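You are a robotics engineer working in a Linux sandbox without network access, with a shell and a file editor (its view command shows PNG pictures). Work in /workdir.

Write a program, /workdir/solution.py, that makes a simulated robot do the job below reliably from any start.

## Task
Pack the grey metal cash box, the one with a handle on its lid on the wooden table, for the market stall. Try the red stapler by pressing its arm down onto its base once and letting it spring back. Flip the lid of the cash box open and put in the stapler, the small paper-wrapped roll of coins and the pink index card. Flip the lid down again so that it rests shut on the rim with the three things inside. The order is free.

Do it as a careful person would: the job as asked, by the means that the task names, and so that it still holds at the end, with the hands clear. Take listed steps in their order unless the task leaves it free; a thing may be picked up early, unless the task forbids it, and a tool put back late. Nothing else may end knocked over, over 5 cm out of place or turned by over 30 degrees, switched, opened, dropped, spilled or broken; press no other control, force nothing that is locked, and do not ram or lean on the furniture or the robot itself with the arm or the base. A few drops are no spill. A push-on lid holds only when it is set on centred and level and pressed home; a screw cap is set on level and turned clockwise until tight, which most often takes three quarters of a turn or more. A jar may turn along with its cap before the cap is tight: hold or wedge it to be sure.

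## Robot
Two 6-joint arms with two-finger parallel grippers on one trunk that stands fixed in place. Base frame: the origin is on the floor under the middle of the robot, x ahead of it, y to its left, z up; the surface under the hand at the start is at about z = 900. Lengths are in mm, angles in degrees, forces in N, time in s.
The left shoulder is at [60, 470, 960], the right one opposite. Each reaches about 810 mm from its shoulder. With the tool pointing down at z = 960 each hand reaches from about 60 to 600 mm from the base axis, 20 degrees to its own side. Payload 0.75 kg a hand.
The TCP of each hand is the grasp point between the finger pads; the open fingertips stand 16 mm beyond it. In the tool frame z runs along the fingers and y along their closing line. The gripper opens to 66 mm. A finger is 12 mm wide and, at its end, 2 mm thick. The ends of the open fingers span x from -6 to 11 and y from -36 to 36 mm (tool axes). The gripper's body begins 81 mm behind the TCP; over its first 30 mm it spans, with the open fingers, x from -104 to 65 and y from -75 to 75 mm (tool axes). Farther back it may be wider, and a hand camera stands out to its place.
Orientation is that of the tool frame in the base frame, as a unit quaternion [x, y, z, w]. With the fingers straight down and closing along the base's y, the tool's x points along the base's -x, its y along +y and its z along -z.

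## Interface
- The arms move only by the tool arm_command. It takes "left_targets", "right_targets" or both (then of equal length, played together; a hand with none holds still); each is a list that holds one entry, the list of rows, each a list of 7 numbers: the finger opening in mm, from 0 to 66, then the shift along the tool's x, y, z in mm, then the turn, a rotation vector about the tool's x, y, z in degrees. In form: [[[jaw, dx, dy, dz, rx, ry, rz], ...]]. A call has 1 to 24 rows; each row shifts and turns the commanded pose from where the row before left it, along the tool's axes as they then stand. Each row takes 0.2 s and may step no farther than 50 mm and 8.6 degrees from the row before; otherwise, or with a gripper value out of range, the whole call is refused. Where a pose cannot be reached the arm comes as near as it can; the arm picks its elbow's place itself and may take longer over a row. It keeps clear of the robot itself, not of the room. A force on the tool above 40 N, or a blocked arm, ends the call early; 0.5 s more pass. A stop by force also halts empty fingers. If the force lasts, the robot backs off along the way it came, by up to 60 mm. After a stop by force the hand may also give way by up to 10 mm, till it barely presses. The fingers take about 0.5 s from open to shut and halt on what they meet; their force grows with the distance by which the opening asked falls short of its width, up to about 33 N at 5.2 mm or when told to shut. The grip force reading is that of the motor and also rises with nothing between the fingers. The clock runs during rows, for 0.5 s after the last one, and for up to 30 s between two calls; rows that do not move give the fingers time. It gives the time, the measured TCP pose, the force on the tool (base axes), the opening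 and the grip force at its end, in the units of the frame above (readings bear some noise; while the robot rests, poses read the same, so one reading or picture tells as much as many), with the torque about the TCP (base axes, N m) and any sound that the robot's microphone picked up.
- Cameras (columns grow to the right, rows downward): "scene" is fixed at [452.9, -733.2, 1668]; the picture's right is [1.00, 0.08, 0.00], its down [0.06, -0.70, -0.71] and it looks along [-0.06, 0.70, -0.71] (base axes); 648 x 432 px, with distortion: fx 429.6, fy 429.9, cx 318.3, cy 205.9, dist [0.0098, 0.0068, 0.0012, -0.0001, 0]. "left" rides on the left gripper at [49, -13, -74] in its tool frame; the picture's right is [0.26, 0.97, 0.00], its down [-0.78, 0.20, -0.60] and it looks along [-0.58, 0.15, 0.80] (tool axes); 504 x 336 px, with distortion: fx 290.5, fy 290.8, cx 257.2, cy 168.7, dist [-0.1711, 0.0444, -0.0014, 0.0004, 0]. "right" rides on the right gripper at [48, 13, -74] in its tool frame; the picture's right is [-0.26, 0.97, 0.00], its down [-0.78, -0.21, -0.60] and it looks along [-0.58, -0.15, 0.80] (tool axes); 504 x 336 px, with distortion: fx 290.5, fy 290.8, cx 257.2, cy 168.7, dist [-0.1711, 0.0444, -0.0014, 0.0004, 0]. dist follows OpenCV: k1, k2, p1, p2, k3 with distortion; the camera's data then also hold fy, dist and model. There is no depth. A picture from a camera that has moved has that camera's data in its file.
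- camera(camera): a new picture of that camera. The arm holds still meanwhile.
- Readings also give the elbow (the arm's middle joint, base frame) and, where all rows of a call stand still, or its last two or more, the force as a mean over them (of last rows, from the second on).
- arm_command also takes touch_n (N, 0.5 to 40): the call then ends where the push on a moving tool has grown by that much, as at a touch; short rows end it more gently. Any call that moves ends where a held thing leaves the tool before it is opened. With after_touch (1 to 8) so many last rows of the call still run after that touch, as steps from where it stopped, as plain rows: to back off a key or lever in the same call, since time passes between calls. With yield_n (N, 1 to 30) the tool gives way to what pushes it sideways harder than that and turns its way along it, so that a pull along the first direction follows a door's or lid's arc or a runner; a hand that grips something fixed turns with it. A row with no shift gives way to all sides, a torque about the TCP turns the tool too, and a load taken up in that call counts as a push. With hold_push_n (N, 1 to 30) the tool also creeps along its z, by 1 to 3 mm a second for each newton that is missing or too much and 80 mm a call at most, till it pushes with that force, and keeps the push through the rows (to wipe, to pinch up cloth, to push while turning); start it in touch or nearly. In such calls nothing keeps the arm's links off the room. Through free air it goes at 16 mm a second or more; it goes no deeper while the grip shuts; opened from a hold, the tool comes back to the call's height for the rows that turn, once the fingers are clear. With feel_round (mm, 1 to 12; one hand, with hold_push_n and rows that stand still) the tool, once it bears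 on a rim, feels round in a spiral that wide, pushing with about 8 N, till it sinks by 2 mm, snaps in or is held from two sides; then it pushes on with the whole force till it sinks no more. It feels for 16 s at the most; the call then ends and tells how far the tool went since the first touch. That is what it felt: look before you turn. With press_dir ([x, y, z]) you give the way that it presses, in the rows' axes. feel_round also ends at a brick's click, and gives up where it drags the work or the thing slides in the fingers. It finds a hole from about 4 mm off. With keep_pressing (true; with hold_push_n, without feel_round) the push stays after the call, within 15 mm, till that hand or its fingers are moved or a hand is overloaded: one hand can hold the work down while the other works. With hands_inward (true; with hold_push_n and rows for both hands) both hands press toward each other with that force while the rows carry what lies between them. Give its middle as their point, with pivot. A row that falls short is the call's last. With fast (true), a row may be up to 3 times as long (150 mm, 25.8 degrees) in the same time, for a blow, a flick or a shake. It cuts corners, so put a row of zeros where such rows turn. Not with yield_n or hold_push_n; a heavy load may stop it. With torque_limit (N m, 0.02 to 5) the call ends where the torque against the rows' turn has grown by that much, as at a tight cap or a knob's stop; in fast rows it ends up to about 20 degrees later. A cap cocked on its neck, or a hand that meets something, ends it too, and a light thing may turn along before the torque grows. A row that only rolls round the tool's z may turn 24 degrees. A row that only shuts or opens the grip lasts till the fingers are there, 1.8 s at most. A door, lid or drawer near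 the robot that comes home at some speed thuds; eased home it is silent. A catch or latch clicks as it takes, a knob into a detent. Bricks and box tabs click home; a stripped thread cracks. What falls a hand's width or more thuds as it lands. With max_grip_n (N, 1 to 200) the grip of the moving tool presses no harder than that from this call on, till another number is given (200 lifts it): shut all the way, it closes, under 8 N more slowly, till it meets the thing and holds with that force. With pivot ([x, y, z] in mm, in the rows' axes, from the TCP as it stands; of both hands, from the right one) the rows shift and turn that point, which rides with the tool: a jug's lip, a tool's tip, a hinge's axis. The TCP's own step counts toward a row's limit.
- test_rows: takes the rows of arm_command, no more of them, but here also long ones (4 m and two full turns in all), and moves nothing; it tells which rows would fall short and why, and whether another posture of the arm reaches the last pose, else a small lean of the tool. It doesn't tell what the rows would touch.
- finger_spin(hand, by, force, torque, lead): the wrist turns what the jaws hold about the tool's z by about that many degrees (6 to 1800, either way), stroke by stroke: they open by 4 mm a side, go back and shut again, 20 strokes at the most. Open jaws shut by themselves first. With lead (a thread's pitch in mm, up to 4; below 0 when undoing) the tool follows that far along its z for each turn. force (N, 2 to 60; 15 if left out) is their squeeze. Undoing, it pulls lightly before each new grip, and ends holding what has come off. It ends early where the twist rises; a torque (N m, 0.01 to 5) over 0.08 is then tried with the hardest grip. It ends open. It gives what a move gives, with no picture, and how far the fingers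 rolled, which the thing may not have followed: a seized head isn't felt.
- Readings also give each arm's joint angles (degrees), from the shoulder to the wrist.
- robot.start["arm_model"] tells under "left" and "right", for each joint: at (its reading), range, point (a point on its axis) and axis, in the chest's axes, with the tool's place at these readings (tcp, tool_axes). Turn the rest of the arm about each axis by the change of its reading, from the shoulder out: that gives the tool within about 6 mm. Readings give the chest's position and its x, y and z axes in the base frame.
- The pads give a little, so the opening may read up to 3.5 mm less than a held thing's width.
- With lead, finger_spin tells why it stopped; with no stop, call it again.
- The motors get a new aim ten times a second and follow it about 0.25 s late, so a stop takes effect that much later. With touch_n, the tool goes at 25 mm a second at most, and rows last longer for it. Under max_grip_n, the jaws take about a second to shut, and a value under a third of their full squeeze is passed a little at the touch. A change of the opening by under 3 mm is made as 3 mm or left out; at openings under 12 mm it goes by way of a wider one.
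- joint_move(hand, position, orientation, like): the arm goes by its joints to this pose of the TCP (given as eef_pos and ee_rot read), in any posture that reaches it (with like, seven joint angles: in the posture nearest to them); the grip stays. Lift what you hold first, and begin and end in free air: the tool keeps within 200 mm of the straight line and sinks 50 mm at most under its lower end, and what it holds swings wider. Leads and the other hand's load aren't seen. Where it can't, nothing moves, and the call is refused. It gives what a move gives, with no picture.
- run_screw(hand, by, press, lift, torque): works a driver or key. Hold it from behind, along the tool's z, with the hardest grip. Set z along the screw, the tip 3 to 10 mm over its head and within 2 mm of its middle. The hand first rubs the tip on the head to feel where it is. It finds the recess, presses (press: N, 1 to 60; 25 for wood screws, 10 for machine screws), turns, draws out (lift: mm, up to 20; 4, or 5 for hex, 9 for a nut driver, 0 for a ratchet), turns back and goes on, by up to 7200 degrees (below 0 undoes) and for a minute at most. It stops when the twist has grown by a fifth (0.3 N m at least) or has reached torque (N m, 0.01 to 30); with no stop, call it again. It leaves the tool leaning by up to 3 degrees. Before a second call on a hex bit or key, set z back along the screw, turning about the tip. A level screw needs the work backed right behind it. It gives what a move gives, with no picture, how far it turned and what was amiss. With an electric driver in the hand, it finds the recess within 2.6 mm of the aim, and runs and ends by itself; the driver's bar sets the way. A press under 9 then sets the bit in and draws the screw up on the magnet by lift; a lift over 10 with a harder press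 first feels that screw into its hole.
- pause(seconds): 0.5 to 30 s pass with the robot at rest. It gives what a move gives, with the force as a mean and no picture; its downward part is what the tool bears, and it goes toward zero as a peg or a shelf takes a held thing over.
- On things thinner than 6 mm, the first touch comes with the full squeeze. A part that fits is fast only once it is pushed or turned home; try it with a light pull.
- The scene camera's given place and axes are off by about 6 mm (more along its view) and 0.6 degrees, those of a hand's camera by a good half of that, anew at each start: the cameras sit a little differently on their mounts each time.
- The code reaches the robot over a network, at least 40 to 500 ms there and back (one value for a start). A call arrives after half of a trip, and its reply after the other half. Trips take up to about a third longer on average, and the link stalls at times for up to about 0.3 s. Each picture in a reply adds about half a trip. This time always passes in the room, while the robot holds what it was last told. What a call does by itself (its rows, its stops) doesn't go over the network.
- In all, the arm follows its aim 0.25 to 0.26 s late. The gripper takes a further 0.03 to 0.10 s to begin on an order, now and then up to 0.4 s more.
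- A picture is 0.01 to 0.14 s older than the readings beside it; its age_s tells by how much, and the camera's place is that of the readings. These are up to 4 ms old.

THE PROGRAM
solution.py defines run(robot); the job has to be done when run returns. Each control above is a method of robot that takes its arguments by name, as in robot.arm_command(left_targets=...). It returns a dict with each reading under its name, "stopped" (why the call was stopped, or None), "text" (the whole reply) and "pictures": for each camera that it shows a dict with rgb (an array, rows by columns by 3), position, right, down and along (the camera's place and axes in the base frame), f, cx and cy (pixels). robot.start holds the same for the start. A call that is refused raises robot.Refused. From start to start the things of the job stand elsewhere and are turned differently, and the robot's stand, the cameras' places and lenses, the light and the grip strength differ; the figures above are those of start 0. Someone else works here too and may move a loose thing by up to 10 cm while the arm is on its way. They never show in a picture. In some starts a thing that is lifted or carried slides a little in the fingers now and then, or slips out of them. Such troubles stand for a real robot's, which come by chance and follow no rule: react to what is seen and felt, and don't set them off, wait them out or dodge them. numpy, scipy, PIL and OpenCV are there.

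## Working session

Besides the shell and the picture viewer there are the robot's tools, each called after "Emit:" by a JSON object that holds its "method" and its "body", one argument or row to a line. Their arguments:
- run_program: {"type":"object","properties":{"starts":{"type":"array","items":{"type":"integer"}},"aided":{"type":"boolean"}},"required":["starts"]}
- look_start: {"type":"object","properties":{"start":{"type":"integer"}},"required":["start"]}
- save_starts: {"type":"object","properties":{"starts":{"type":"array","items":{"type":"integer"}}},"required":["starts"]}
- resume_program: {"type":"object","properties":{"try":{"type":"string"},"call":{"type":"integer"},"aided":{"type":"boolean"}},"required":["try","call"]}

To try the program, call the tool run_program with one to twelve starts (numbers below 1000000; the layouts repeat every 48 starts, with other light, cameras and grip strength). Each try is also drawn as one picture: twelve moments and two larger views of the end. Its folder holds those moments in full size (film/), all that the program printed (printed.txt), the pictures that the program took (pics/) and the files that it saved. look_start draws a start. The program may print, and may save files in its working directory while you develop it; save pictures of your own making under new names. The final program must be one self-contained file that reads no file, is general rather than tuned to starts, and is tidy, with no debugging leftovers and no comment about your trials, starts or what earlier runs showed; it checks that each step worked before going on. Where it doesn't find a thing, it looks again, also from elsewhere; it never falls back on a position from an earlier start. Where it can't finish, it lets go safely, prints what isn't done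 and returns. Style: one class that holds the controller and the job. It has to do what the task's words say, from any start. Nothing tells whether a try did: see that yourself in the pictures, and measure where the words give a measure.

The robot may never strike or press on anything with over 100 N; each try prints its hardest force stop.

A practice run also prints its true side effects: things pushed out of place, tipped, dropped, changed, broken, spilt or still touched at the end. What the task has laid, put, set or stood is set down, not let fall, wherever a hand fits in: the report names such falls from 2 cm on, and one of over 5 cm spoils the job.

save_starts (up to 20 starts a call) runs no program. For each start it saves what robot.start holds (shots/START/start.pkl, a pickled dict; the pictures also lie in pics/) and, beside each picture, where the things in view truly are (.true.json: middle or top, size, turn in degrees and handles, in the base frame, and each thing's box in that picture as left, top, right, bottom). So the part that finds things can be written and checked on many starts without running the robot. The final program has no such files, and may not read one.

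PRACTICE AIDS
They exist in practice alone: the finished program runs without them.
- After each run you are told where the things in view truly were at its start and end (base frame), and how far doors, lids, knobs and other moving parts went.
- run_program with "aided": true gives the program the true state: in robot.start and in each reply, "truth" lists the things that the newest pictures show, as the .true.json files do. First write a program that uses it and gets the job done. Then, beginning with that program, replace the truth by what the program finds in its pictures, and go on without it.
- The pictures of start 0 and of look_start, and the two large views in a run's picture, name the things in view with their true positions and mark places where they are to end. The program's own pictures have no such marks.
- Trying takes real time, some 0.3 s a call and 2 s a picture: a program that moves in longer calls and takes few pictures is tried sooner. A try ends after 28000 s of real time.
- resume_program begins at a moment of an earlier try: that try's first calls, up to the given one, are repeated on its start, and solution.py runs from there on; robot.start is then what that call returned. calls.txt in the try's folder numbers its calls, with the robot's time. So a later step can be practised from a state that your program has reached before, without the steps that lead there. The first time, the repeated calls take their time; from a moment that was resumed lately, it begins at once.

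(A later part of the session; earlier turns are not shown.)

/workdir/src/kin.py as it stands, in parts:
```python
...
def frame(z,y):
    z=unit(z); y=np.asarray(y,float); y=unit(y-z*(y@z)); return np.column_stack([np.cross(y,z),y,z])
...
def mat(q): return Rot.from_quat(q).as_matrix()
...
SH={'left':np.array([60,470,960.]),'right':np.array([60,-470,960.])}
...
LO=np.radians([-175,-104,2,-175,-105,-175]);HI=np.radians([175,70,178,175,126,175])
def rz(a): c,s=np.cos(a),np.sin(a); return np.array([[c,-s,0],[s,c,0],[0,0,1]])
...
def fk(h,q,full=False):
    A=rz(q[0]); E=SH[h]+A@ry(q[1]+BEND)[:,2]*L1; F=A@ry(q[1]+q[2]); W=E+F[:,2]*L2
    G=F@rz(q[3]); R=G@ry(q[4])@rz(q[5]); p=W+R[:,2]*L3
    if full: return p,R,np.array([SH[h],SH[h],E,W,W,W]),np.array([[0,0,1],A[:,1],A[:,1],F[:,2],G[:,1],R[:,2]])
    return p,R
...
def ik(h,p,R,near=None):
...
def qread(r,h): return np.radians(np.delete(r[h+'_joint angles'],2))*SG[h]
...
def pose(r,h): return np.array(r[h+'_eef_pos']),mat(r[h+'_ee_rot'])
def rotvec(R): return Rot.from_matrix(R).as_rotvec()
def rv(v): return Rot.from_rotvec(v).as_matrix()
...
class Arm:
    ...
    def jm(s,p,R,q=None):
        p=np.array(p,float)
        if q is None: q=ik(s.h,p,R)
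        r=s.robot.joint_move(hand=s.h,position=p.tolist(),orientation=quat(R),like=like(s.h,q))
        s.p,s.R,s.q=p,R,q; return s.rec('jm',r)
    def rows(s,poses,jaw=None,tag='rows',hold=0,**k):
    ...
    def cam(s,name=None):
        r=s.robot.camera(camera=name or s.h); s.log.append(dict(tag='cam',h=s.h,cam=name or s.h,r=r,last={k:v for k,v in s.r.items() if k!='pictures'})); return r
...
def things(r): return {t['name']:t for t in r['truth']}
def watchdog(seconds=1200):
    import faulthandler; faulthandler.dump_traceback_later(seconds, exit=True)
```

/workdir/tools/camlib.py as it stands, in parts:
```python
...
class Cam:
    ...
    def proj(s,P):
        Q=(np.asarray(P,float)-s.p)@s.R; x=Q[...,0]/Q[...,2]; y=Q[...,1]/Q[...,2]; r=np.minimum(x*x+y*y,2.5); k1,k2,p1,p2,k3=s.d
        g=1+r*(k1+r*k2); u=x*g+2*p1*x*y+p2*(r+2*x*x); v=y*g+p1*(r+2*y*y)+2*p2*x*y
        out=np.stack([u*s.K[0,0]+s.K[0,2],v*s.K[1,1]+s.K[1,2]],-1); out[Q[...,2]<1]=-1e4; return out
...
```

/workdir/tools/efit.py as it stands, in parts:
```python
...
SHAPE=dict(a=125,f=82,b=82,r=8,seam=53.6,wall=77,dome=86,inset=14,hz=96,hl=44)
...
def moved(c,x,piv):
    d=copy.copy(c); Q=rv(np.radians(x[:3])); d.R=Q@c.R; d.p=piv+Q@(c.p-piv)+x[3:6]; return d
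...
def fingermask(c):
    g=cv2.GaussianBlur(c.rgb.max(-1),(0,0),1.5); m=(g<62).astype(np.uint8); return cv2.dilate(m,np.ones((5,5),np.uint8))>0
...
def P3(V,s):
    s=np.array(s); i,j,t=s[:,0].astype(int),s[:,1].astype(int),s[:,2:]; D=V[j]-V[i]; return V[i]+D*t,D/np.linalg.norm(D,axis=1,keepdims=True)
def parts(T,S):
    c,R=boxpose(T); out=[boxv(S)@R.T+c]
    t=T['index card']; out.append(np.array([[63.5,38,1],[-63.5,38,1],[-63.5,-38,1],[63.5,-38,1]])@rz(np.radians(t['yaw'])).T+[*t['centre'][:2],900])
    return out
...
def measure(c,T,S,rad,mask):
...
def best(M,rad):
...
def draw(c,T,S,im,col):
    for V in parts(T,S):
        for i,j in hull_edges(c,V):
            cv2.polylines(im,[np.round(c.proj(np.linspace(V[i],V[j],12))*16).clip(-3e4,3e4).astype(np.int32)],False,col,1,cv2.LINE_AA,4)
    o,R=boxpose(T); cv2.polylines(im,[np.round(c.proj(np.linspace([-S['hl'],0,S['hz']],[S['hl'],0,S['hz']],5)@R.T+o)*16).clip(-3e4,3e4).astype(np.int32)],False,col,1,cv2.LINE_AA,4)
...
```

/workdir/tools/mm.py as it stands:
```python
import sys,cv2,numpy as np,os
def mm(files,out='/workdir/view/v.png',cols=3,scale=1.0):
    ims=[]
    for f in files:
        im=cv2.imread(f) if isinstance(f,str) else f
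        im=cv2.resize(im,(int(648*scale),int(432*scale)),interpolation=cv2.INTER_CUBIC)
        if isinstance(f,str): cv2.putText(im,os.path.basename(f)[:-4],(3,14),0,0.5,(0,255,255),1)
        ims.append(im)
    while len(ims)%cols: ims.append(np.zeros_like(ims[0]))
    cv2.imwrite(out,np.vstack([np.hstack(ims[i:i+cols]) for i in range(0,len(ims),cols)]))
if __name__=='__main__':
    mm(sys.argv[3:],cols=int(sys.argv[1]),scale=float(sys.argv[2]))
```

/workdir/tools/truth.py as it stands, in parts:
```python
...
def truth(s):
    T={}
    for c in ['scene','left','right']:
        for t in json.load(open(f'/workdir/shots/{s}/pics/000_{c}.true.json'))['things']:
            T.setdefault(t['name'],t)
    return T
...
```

View /workdir/view/v.png

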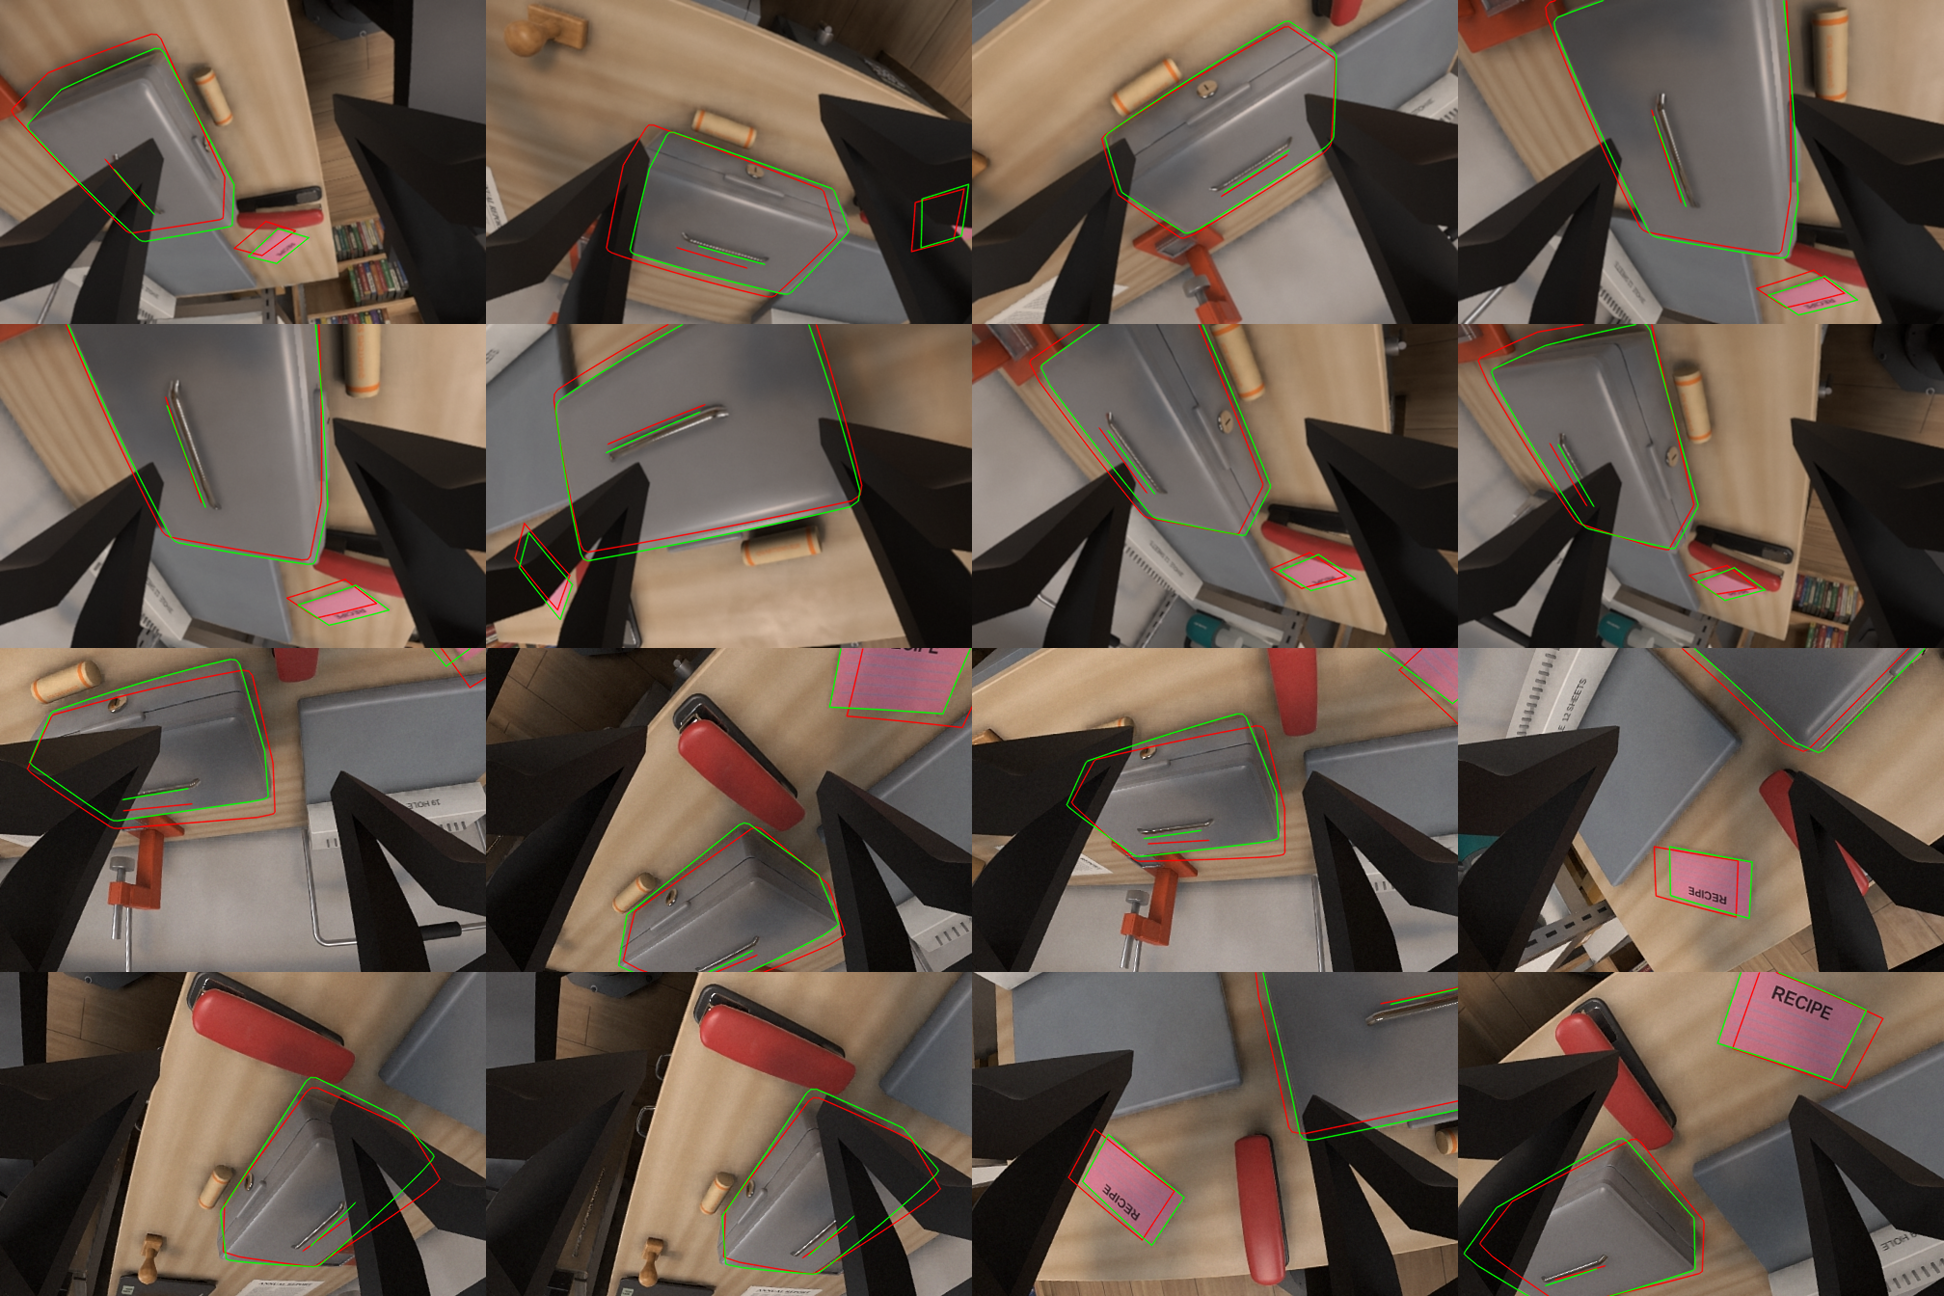

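```bash
cd /workdir; cat > tools/gfit.py <<'E'
from efit import *
from mm import mm
def grav(h,q):
    p,R,P,A=fk(h,q,True); E,W=P[2],P[3]; S=P[0]
    masses=[(0.8,(S+E)/2,1),(0.8,(E+W)/2,2),(0.25,W,3),(0.8,W+R[:,2]*85,5)]
    return np.array([sum(m*9.81e-3*np.cross(c-P[j],[0,0,-1])@A[j] for m,c,k in masses if j<=k) for j in range(6)])
def corrected(h,c,e,x):
    q=e['q']; g=e['g']
    dq=np.radians(x[:6]+x[12:18]*g+x[18:24]*np.tanh(g/.1)+x[24:30]*e['dir'])
    p0,R0=e['fk']; p,R=fk(h,q+dq)
    d=copy.copy(c); d.R=R@R0.T@c.R@rv(np.radians(x[6:9])); d.p=p+R@(R0.T@(c.p-p0)+x[9:12]); return d
if __name__=='__main__':
  F=pickle.load(open('/workdir/view/fits3.pkl','rb')); T=truth(3); S=dict(SHAPE); keys=['a','f','b','seam','wall','dome','inset']
  log=pickle.load(open('/workdir/runs/006_start3/log.pkl','rb'))
  dirs={};prev={};dr={}
  for e in log:
      h=e['h']
      if e['tag']!='cam':
          q=qread(e['r'],h); d=q-prev.get(h,q-0); dr[h]=np.where(abs(d)>.005,np.sign(d),dr.get(h,np.zeros(6))); prev[h]=q; dirs[h,e['r']['time']]=dr[h]
  for h,c,e,*_ in F:
      e['q']=ik(h,*pose(e['last'],h),qread(e['last'],h)); e['g']=grav(h,e['q']); e['fk']=fk(h,e['q']); e['dir']=dirs[h,e['last']['time']]; c.mask=fingermask(c)
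  sig=np.r_[[2]*6,[.4]*3,[3]*3,[1e-3,.2,.3,2,2,1e-3],[1e-3,1e-3,1e-3,.5,.5,1e-3],[.3]*6]
  X={'left':np.zeros(30),'right':np.zeros(30)}
  for h in X:
      good=[f for f in F if f[0]==h and np.linalg.norm(f[3][3:])<15]
      def f(x):
          r=[x/sig]
          for _,c,e,y,*_ in good:
              a=corrected(h,c,e,x);b=moved(c,y,e['fk'][0]); r+=[np.degrees(rotvec(a.R.T@b.R)),(a.p-b.p)/5]
          return np.concatenate(r)
      X[h]=least_squares(f,X[h],loss='cauchy').x
  for rad in (8,5,3):
      Bs=[best(measure(corrected(h,c,e,X[h]),T,S,rad,c.mask),rad) for h,c,e,*_ in F]
      def unpack(v): return {'left':v[:30],'right':v[30:60]},dict(S,**dict(zip(keys,v[60:])))
      def f(v):
          XX,SS=unpack(v); V=parts(T,SS); r=[v[:30]/sig,v[30:60]/sig,(v[60:]-[SHAPE[k] for k in keys])/3]
          for (h,c,e,*_),B in zip(F,Bs):
              d=corrected(h,c,e,XX[h]); r+=[((d.proj(P3(V[k],s)[0])-uv)*n).sum(1) for k,s,uv,n in B]
          return np.concatenate(r)
      o=least_squares(f,np.r_[X['left'],X['right'],[S[k] for k in keys]],loss='cauchy',f_scale=rad/4,max_nfev=10,x_scale='jac'); X,S=unpack(o.x)
      print(rad,'median res',np.median(abs(o.fun)),np.percentile(abs(o.fun),[75,90]),{k:round(float(v),1) for k,v in S.items()})
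  np.set_printoptions(precision=2)
  for h in X: print(h); print(X[h].reshape(5,6))
  ims=[]
  for h,c,e,*_ in F:
      d=corrected(h,c,e,X[h]); im=c.rgb[...,::-1].copy(); draw(d,T,S,im,(0,255,0)); ims.append(im)
  mm(ims[:6]+ims[-6:],cols=4,scale=.75); pickle.dump((X,S),open('/workdir/view/g3.pkl','wb'))
E
cd tools; time timeout 550 python3 gfit.py
```

```text
8 median res 0.4956886278182867 [1.2 3.8] {'a': 123.6, 'f': 79.8, 'b': 82.3, 'r': 8.0, 'seam': 46.4, 'wall': 71.8, 'dome': 75.5, 'inset': 5.5, 'hz': 96.0, 'hl': 44.0}
5 median res 0.38803481514357263 [0.8 2.4] {'a': 123.5, 'f': 79.2, 'b': 82.3, 'r': 8.0, 'seam': 46.2, 'wall': 72.1, 'dome': 73.8, 'inset': 2.2, 'hz': 96.0, 'hl': 44.0}
3 median res 0.30388792305954476 [0.7 2.1] {'a': 123.4, 'f': 78.8, 'b': 82.2, 'r': 8.0, 'seam': 46.2, 'wall': 72.9, 'dome': 75.1, 'inset': 3.2, 'hz': 96.0, 'hl': 44.0}
left
[[-1.27  1.15 -0.43  4.14  0.06  0.25]
 [-0.24 -0.08 -0.03  0.53  0.63 -0.27]
 [-0.   -0.04 -0.    0.52  0.04  0.  ]
 [ 0.    0.   -0.   -0.18  0.11  0.  ]
 [-0.01 -0.    0.03 -0.03  0.02 -0.01]]
right
[[ 0.6   0.44 -0.08 -1.9  -0.24  2.96]
 [-0.34 -0.1   0.01  2.54  3.54  3.37]
 [ 0.   -0.03  0.08  0.42  0.08 -0.  ]
 [ 0.    0.   -0.   -0.09 -0.02  0.  ]
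 [-0.   -0.02 -0.01  0.01  0.   -0.  ]]
real	0m23.781s
user	0m27.644s
sys	0m0.284s
```

View /workdir/view/v.png

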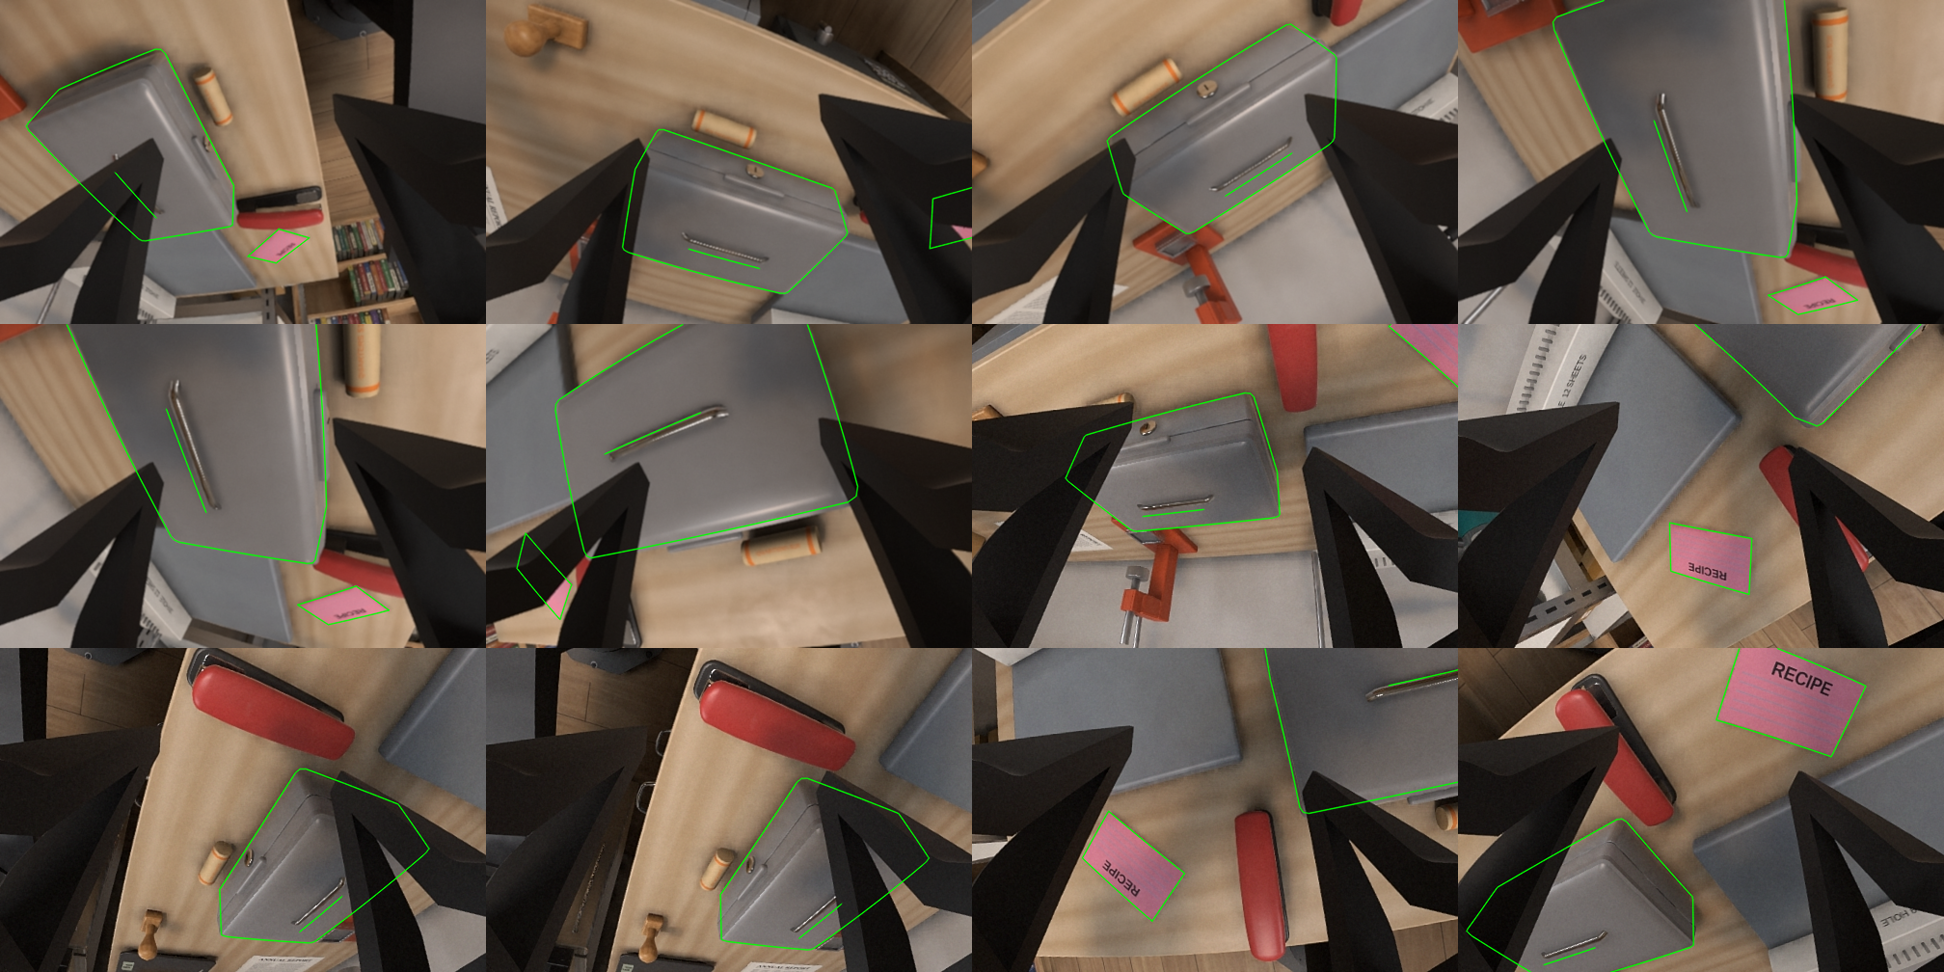

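```bash
cd /workdir
cat > src/arm2.py <<'E'
def grav(h,q):
    p,R,P,A=fk(h,q,True); E,W=P[2],P[3]; S=P[0]
    masses=[(0.8,(S+E)/2,1),(0.8,(E+W)/2,2),(0.25,W,3),(0.8,W+R[:,2]*85,5)]
    return np.array([sum(m*9.81e-3*np.cross(c-P[j],[0,0,-1])@A[j] for m,c,k in masses if j<=k) for j in range(6)])
CAL3={'left':np.radians([-1.27,0.87,-0.43,4.14,0.15,0.25]),'right':np.radians([0.6,0.22,0.2,-1.9,-0.24,2.96])}
class Servo(Arm):
    def __init__(s,robot,h,log,dq):
        Arm.__init__(s,robot,h,log); s.dq=dq; s.jm([300,SH[h][1],1160],mat([0,1,0,0])); s.dir=np.zeros(6); s.drift=np.zeros(6); s.goal=s.now()
    def now(s): return ik(s.h,*pose(s.r,s.h),qread(s.r,s.h))+s.dq
    def true(s): return fk(s.h,s.now())
    def lag(s,q,d):
        g=grav(s.h,q); w=np.array([.2,.15+.11*abs(g[1]),.15+.08*abs(g[2]),.25,.33,.28]); m=np.array([0,.14*g[1],.1*g[2],0,0,0])
        return np.radians(m-w*d)
    def joints(s,Q,learn=True,**k):
        prev=s.now(); start=prev; poses=[]; last=(s.p,s.R); ref=prev.copy()
        for q in Q:
            mv=abs(q-ref)>np.radians([.1,.15,.2,.3,.3,.4]); s.dir=np.where(mv,np.sign(q-ref),s.dir); ref=np.where(mv,q,ref)
            c=q-s.dq-s.lag(q,s.dir)-s.drift; p,R=fk(s.h,c)
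            w=rotvec(last[1].T@R); n=int(max(np.linalg.norm(p-last[0])/48,np.degrees(np.linalg.norm(w))/8.3))+1
            poses+=[(last[0]+(p-last[0])*t,last[1]@rv(w*t)) for t in np.arange(1,n+1)/n]; last=(p,R)
        r=s.rows(poses,**k); s.goal=Q[-1]; s.log[-1].update(goal=Q[-1],dir=s.dir.copy(),drift=s.drift.copy(),qc=c,start=start,dq=s.dq)
        if learn and not r['stopped']: s.drift+=.6*(s.now()-Q[-1])*(abs(s.now()-start)>np.radians(.15))
        return r
    def path(s,poses,**k):
        Q=[];q=s.goal
        for p,R in poses:
            q=ik(s.h,p,R,q)
            if q is None or (q<LO).any() or (q>HI).any(): raise RuntimeError('unreachable %s %s'%(p,q))
            Q.append(q)
        return s.joints(Q,**k)
    def to(s,p,R=None,step=25,ang=6,**k):
        p0,R0=fk(s.h,s.goal); R=R0 if R is None else R; p=np.array(p,float); w=rotvec(R0.T@R)
        n=int(max(np.linalg.norm(p-p0)/step,np.degrees(np.linalg.norm(w))/ang))+1
        return s.path([(p0+(p-p0)*t,R0@rv(w*t)) for t in np.arange(1,n+1)/n],**k)
    def swing(s,p,R,**k):
        q=ik(s.h,np.array(p,float),R); q0=s.goal
        if q is None or (q<LO).any() or (q>HI).any(): raise RuntimeError('unreachable %s %s'%(p,q))
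        for n in range(1,99):
            P=[fk(s.h,q0+(q-q0)*t) for t in np.arange(n+1)/n]
            if all(np.linalg.norm(a[0]-b[0])<35 and np.degrees(np.linalg.norm(rotvec(a[1].T@b[1])))<7 for a,b in zip(P,P[1:])): break
        return s.joints([q0+(q-q0)*t for t in np.arange(1,n+1)/n],**k)
    def settle(s,tol=1.5,n=3):
        for _ in range(n):
            if np.linalg.norm(s.true()[0]-fk(s.h,s.goal)[0])<tol: break
            s.joints([s.goal]); s.say('  settle')
    def say(s,tag=''):
        r,h=s.r,s.h; p,R=s.true(); P,RR=fk(h,s.goal); T=things(r) if 'truth' in r else {}
        print(tag,'t',r['time'],'p',p,'err',p-P,'dq',np.degrees(s.now()-s.goal),'F',r[h+'_ft_force'],'w',r[h+'_grip_width'],r[h+'_grasp_force'],r['stopped'] or '',*[ (k,r[k]) for k in r if not k.startswith(('left_','right_','chest','right j','left j')) and k not in('time','stopped','text','truth','pictures')])
    def state(s,*names):
        T=things(s.cam('scene')); print('   ',*[(n,T[n]['now']) if 'now' in T[n] else (n,T[n]['centre'],T[n]['yaw'],T[n]['tilt']) for n in names if n in T]); return T
def camview(h,pos,along,up=(0,0,1),flip=False):
    s=1 if h=='right' else -1
    C=np.column_stack([[-.26*s,.97,0],[-.78,-.21*s,-.6],[-.58,-.15*s,.8]]);U,_,V=np.linalg.svd(C);C=U@V
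    W=frame(along,np.array(up)*(-1 if flip else 1)); R=W@C.T
    return np.array(pos)-R@[48,13*s,-74],R
E
cat > exp/e4.py <<'E'
def run(robot):
    watchdog(900)
    log=[]
    try:
        A=Servo(robot,'right',log,CAL3['right']); B=Servo(robot,'left',log,CAL3['left'])
        B.swing(*camview('left',[330,130,1170],[0,-1,0])); B.say()
        for roll,jaw in ((0,66),(90,66),(-90,66),(-90,0),(150,66)):
            A.swing([330,-130,1085],mat([0,1,0,0])@rz(np.radians(roll)),jaw=jaw,hold=2); A.say('pose'); B.cam()
            if jaw==0: A.cam()
        B.swing([300,400,1160],mat([0,1,0,0]))
        A.swing(*camview('right',[310,-100,1120],[1,.15,-.3])); A.say()
        A.swing(*camview('right',[330,-80,1005],[1,0,-.2])); A.say(); A.cam()
        A.swing(*camview('right',[330,-160,1100],[1,.3,-.2])); A.say()
        A.swing(*camview('right',[478,-335,1040],[.2,1,-.3])); A.say(); A.cam()
        A.swing(*camview('right',[478,-335,1010],[.2,1,-.2])); A.say(); A.cam()
        A.swing(*camview('right',[478,-335,1140],[.2,1,-.3])); A.say()
        R=frame([.1,.55,-.85],[-1,0,0]); g=np.array([562,-100,980.])
        A.swing(g-R[:,2]*80,R,jaw=30); A.say(); A.settle(); A.cam()
        A.to(g-R[:,2]*35); A.say(); A.settle(); A.cam()
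        A.to(g-R[:,2]*35-[0,0,30],step=3,touch_n=4); A.say('touch'); print(A.r['text'][:300])
        A.rows([],hold=3); A.say('zero'); A.cam(); A.state('cash box lid','cash box')
        A.rows([(A.p+[0,0,10],A.R)]); A.say('up10')
        A.rows([(A.p+[0,0,10],A.R)]); A.say('up10')
        A.rows([(A.p+[0,0,10],A.R)]); A.say('up10')
        A.rows([(A.p+[0,0,10],A.R)]); A.say('up10')
    finally:
        pickle.dump(log,open('log.pkl','wb'))
E
cat src/kin.py src/arm2.py exp/e4.py > solution.py
```

```text
(no output)
```

Emit:
{"method": "run_program", "body": {
  "starts": [3],
  "aided": true
}}

```text
start 3: the program ran to its end; ended at 75 s after 44 calls; force stops 0; side effects: none; picture: runs/008_start3/film.png
truly, at the start (base frame, mm): stapler arm middle [422.0, 94.0, 941.0], turned to -0.0 degrees (shut 0.0, open 9.0); cash box lid middle [558.0, -80.0, 976.0], turned to -0.0 degrees (shut 0.0, open 105.0); stapler middle [421.0, 94.0, 916.0], turned -3.0 degrees; cash box middle [560.0, -80.0, 926.0], turned -90.0 degrees; coin roll middle [449.0, -129.0, 912.0], turned -90.0 degrees; index card middle [460.0, 256.0, 901.0], turned 44.0 degrees; rubber stamp middle [400.0, -330.0, 939.0], turned 90.0 degrees; postal scale tare button middle [384.0, -615.0, 919.0], slid to -0.0 (shut 0.0, open 2.0); postal scale middle [470.0, -560.0, 909.0], turned -90.0 degrees; microwave door middle [56.0, -658.0, 1001.0], turned to 0.0 degrees (shut 0.0, open 100.0); outgoing parcel middle [500.0, -800.0, 934.0], turned 90.0 degrees
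truly, at the end (base frame, mm): stapler arm middle [422.0, 94.0, 941.0], turned to -0.0 degrees (shut 0.0, open 9.0); cash box lid middle [558.0, -80.0, 976.0], turned to -0.0 degrees (shut 0.0, open 105.0); stapler middle [421.0, 94.0, 916.0], turned -3.0 degrees; cash box middle [560.0, -80.0, 927.0], turned -90.0 degrees; coin roll middle [449.0, -129.0, 912.0], turned -90.0 degrees; index card middle [460.0, 256.0, 901.0], turned 44.0 degrees; badge press ram middle [755.0, -260.0, 1046.0], slid to -0.0 (shut 0.0, open 75.0); rubber stamp middle [400.0, -330.0, 939.0], turned 90.0 degrees; badge press middle [800.0, -260.0, 995.0], turned -90.0 degrees; badge press hand lever middle [841.0, -290.0, 1213.0], turned to -0.0 degrees (shut 0.0, open 85.0); binding punch middle [725.0, 250.0, 942.0], turned -90.0 degrees
truly, parts that move: stapler arm turns from 0 (shut) to 9 (open) degrees: -0 at the start, -0 to -0 on the way, -0 at the end; cash box lid turns from 0 (shut) to 105 (open) degrees: -0 at the start, -0 to -0 on the way, -0 at the end; postal scale tare button slides from 0 (shut) to 2 (open) mm: -0 at the start, -0 to -0 on the way, -0 at the end; microwave door turns from 0 (shut) to 100 (open) degrees: 0 at the start, 0 to 0 on the way, 0 at the end; badge press ram slides from 0 (shut) to 75 (open) mm: -0 at the start, -0 to -0 on the way, -0 at the end; badge press hand lever turns from 0 (shut) to 85 (open) degrees: -0 at the start, -0 to -0 on the way, -0 at the end
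-0.7 -1.6  5.2] dq [-0.1 -0.5  0.   0.   0.2  0. ] F [28.2, 13.4, 10.1] w 30.1 0.1 
  settle t 59.0 p [ 554.2 -145.  1048.1] err [ 0.1 -1.8  1.3] dq [-0.1 -0.4  0.4 -0.2 -0.2 -0.1] F [5.4, 1.8, 8.2] w 30.1 0.1 
  settle t 60.1 p [ 554.6 -144.  1042.3] err [ 0.4 -0.8 -4.5] dq [-0.1  0.5 -0.2 -0.1  0.4 -0.1] F [-24.8, -12.9, -9.7] w 30.1 0.0 
 t 61.9 p [ 558.  -119.  1007.6] err [-0.5 -0.1 -1.7] dq [ 0.  -0.1  0.4 -0.  -0.2  0.3] F [1.8, -0.4, 6.0] w 30.1 0.1 
  settle t 62.9 p [ 559.5 -118.5 1007.6] err [ 0.9  0.4 -1.6] dq [ 0.1  0.1  0.1 -0.2 -0.4  0.3] F [-22.5, -11.8, -7.3] w 30.1 0.1 
  settle t 64.0 p [ 559.5 -118.3 1011.3] err [1.  0.7 2.1] dq [ 0.   0.2 -0.8 -0.1  0.3  0.3] F [-27.3, -13.1, -9.7] w 30.1 0.0 
  settle t 65.0 p [ 557.8 -117.4 1010.3] err [-0.7  1.5  1.1] dq [ 0.2  0.4 -1.  -0.2  0.8  0.5] F [26.0, 12.2, 6.1] w 30.1 0.0 
STOP rows stopped in row 9 (right hand): the force on the tool changed by as much as was asked; the commanded pose now lies on the row's line, as far along as the tool got
touch t 68.3 p [ 558.4 -117.8 1000.3] err [-0.2  1.1 21.1] dq [ 0.  -0.8 -2.2 -0.   1.7  0.7] F [-10.7, -5.3, -2.9] w 30.1 0.1 stopped in row 9 (right hand): the force on the tool changed by as much as was asked; the commanded pose now lies on the row's line, as far along as the tool got ('stopped in row 9 (right hand)', "the force on the tool changed by as much as was asked; the commanded pose now lies on the row's line, as far along as the tool got")
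time: 68.3
left_eef_pos: [293.9, 395.7, 1158.7]
left_ee_rot: [-0.006, 0.999, -0.032, -0.009]
left_ft_force: [1.1, 0.0, 1.0]
left_torque: [-0.09, -0.02, 0.02]
left_grip_width: 66.0
left_grasp_force: 0.0
left_joint angles: [14.5, -18.7, 0.0, 90.3, 4.0, 108.4, 16.5]
left_elbow: [22.1, 480.0, 1263.0]
ri
zero t 69.8 p [ 558.5 -118.  1000.4] err [-0.   1.  21.2] dq [-0.1 -1.3 -1.2  0.3  0.8  0.7] F [23.3, 10.6, 10.9] w 30.1 0.5 
    ('cash box lid', -0.0) ('cash box', [560.0, -80.0, 927.0], -90.0, 0)
up10 t 71.9 p [ 558.1 -119.3 1004.9] err [-0.5 -0.3 25.7] dq [-0.1 -1.1 -2.5 -0.1  2.2  1.2] F [-15.3, -7.3, -8.9] w 30.1 0.0 
up10 t 72.9 p [ 557.8 -118.9 1017.8] err [-0.8 -0.  38.5] dq [-0.  -1.3 -4.6 -0.4  3.8  2.2] F [-19.2, -9.2, -9.6] w 30.1 0.1 
up10 t 74.2 p [ 557.9 -119.2 1035.6] err [-0.7 -0.2 56.4] dq [-0.1 -1.2 -8.1 -0.7  6.4  3.5] F [-26.6, -11.6, -10.7] w 30.1 0.1 
up10 t 75.2 p [ 558.6 -118.6 1044.8] err [ 0.   0.3 65.6] dq [ -0.1  -0.5 -11.1  -0.9   8.3   4.6] F [-27.2, -12.9, -11.7] w 30.1 0.0
```

```bash
cd /workdir; cut -c1-150 runs/008_start3/printed.txt | head -20; python3 tools/mm.py 3 1 $(ls runs/008_start3/pics/*_left.png | tail -n +2) $(ls runs/008_start3/pics/*_right.png | tail -n +2)
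```

```text
 t 6.9 p [ 331.7   39.4 1163.8] err [ 1.3 -1.6 -1.8] dq [-0.   0.4 -0.2 -0.  -0.1  0.4] F [-9.7, 11.4, -7.5] w 66.0 0.0 
pose t 10.7 p [ 331.9 -128.1 1084.6] err [ 1.9  1.9 -0.4] dq [-0.   0.7 -0.9 -0.   0.4  0. ] F [-12.1, -15.4, -9.2] w 66.0 0.2 
pose t 15.1 p [ 327.9 -129.2 1084.4] err [-2.1  0.8 -0.6] dq [ 0.2 -0.3  0.5  0.1 -0.3 -0. ] F [-0.2, -0.4, -4.6] w 66.0 0.1 
pose t 23.1 p [ 331.3 -130.1 1084.5] err [ 1.3 -0.1 -0.5] dq [-0.2  0.3 -0.4  0.1  0.3  0.3] F [1.8, 2.3, 3.1] w 66.0 0.1 
pose t 25.0 p [ 329.9 -129.8 1084. ] err [-0.1  0.2 -1. ] dq [-0.1 -0.   0.2  0.2 -0.2 -0.5] F [13.7, 16.4, 9.1] w 0.0 19.4 
pose t 30.9 p [ 329.1 -128.4 1090.3] err [-0.9  1.6  5.3] dq [ 0.1 -0.4 -0.4  0.2 -0.2 -0.1] F [9.9, 13.2, 6.0] w 66.0 0.2 
 t 43.9 p [ 392.7  -88.4 1086.1] err [-0.6 -0.5 -4.4] dq [ 0.   0.1  0.6 -0.  -0.2  0.1] F [11.1, 16.8, 7.0] w 66.0 0.1 
 t 45.6 p [417.6 -80.9 982.9] err [ 1.1 -0.5 -0.3] dq [-0.3  0.2 -0.4  0.6  0.2 -0.5] F [2.6, 3.9, 6.0] w 66.0 0.0 
 t 47.8 p [ 411.9 -138.  1072.7] err [-1.2 -2.6 -6.3] dq [-0.1 -0.3  1.5 -0.3 -0.9  0.7] F [7.9, 14.6, 5.5] w 66.0 0.2 
 t 51.0 p [ 492.7 -253.2 1013.4] err [-2.2 -0.7  2.8] dq [ 0.1 -0.5 -0.  -0.6  0.4  0.1] F [-16.0, -3.4, -5.5] w 66.0 0.0 
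 t 52.6 p [ 494.9 -250.3  989. ] err [-0.4 -0.1  0.5] dq [ 0.   0.  -0.2 -0.2  0.3 -0.2] F [3.7, 1.1, 6.0] w 66.0 0.1 
 t 55.0 p [ 494.4 -252.3 1109.2] err [-0.5  0.2 -1.5] dq [ 0.1  0.1  0.1 -0.1  0.1  0. ] F [-1.0, -1.6, -9.6] w 66.0 0.1 
 t 56.8 p [ 556.2 -142.9 1043.9] err [ 2.   0.4 -2.9] dq [-0.1  0.3  0.1  0.3 -0.5 -0.4] F [-25.3, -12.3, -9.4] w 30.1 0.1 
  settle t 58.0 p [ 553.5 -144.8 1052. ] err [-0.7 -1.6  5.2] dq [-0.1 -0.5  0.   0.   0.2  0. ] F [28.2, 13.4, 10.1] w 30.1 0.1 
  settle t 59.0 p [ 554.2 -145.  1048.1] err [ 0.1 -1.8  1.3] dq [-0.1 -0.4  0.4 -0.2 -0.2 -0.1] F [5.4, 1.8, 8.2] w 30.1 0.1 
  settle t 60.1 p [ 554.6 -144.  1042.3] err [ 0.4 -0.8 -4.5] dq [-0.1  0.5 -0.2 -0.1  0.4 -0.1] F [-24.8, -12.9, -9.7] w 30.1 0.0 
 t 61.9 p [ 558.  -119.  1007.6] err [-0.5 -0.1 -1.7] dq [ 0.  -0.1  0.4 -0.  -0.2  0.3] F [1.8, -0.4, 6.0] w 30.1 0.1 
  settle t 62.9 p [ 559.5 -118.5 1007.6] err [ 0.9  0.4 -1.6] dq [ 0.1  0.1  0.1 -0.2 -0.4  0.3] F [-22.5, -11.8, -7.3] w 30.1 0.1 
  settle t 64.0 p [ 559.5 -118.3 1011.3] err [1.  0.7 2.1] dq [ 0.   0.2 -0.8 -0.1  0.3  0.3] F [-27.3, -13.1, -9.7] w 30.1 0.0 
  settle t 65.0 p [ 557.8 -117.4 1010.3] err [-0.7  1.5  1.1] dq [ 0.2  0.4 -1.  -0.2  0.8  0.5] F [26.0, 12.2, 6.1] w 30.1 0.0 
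```

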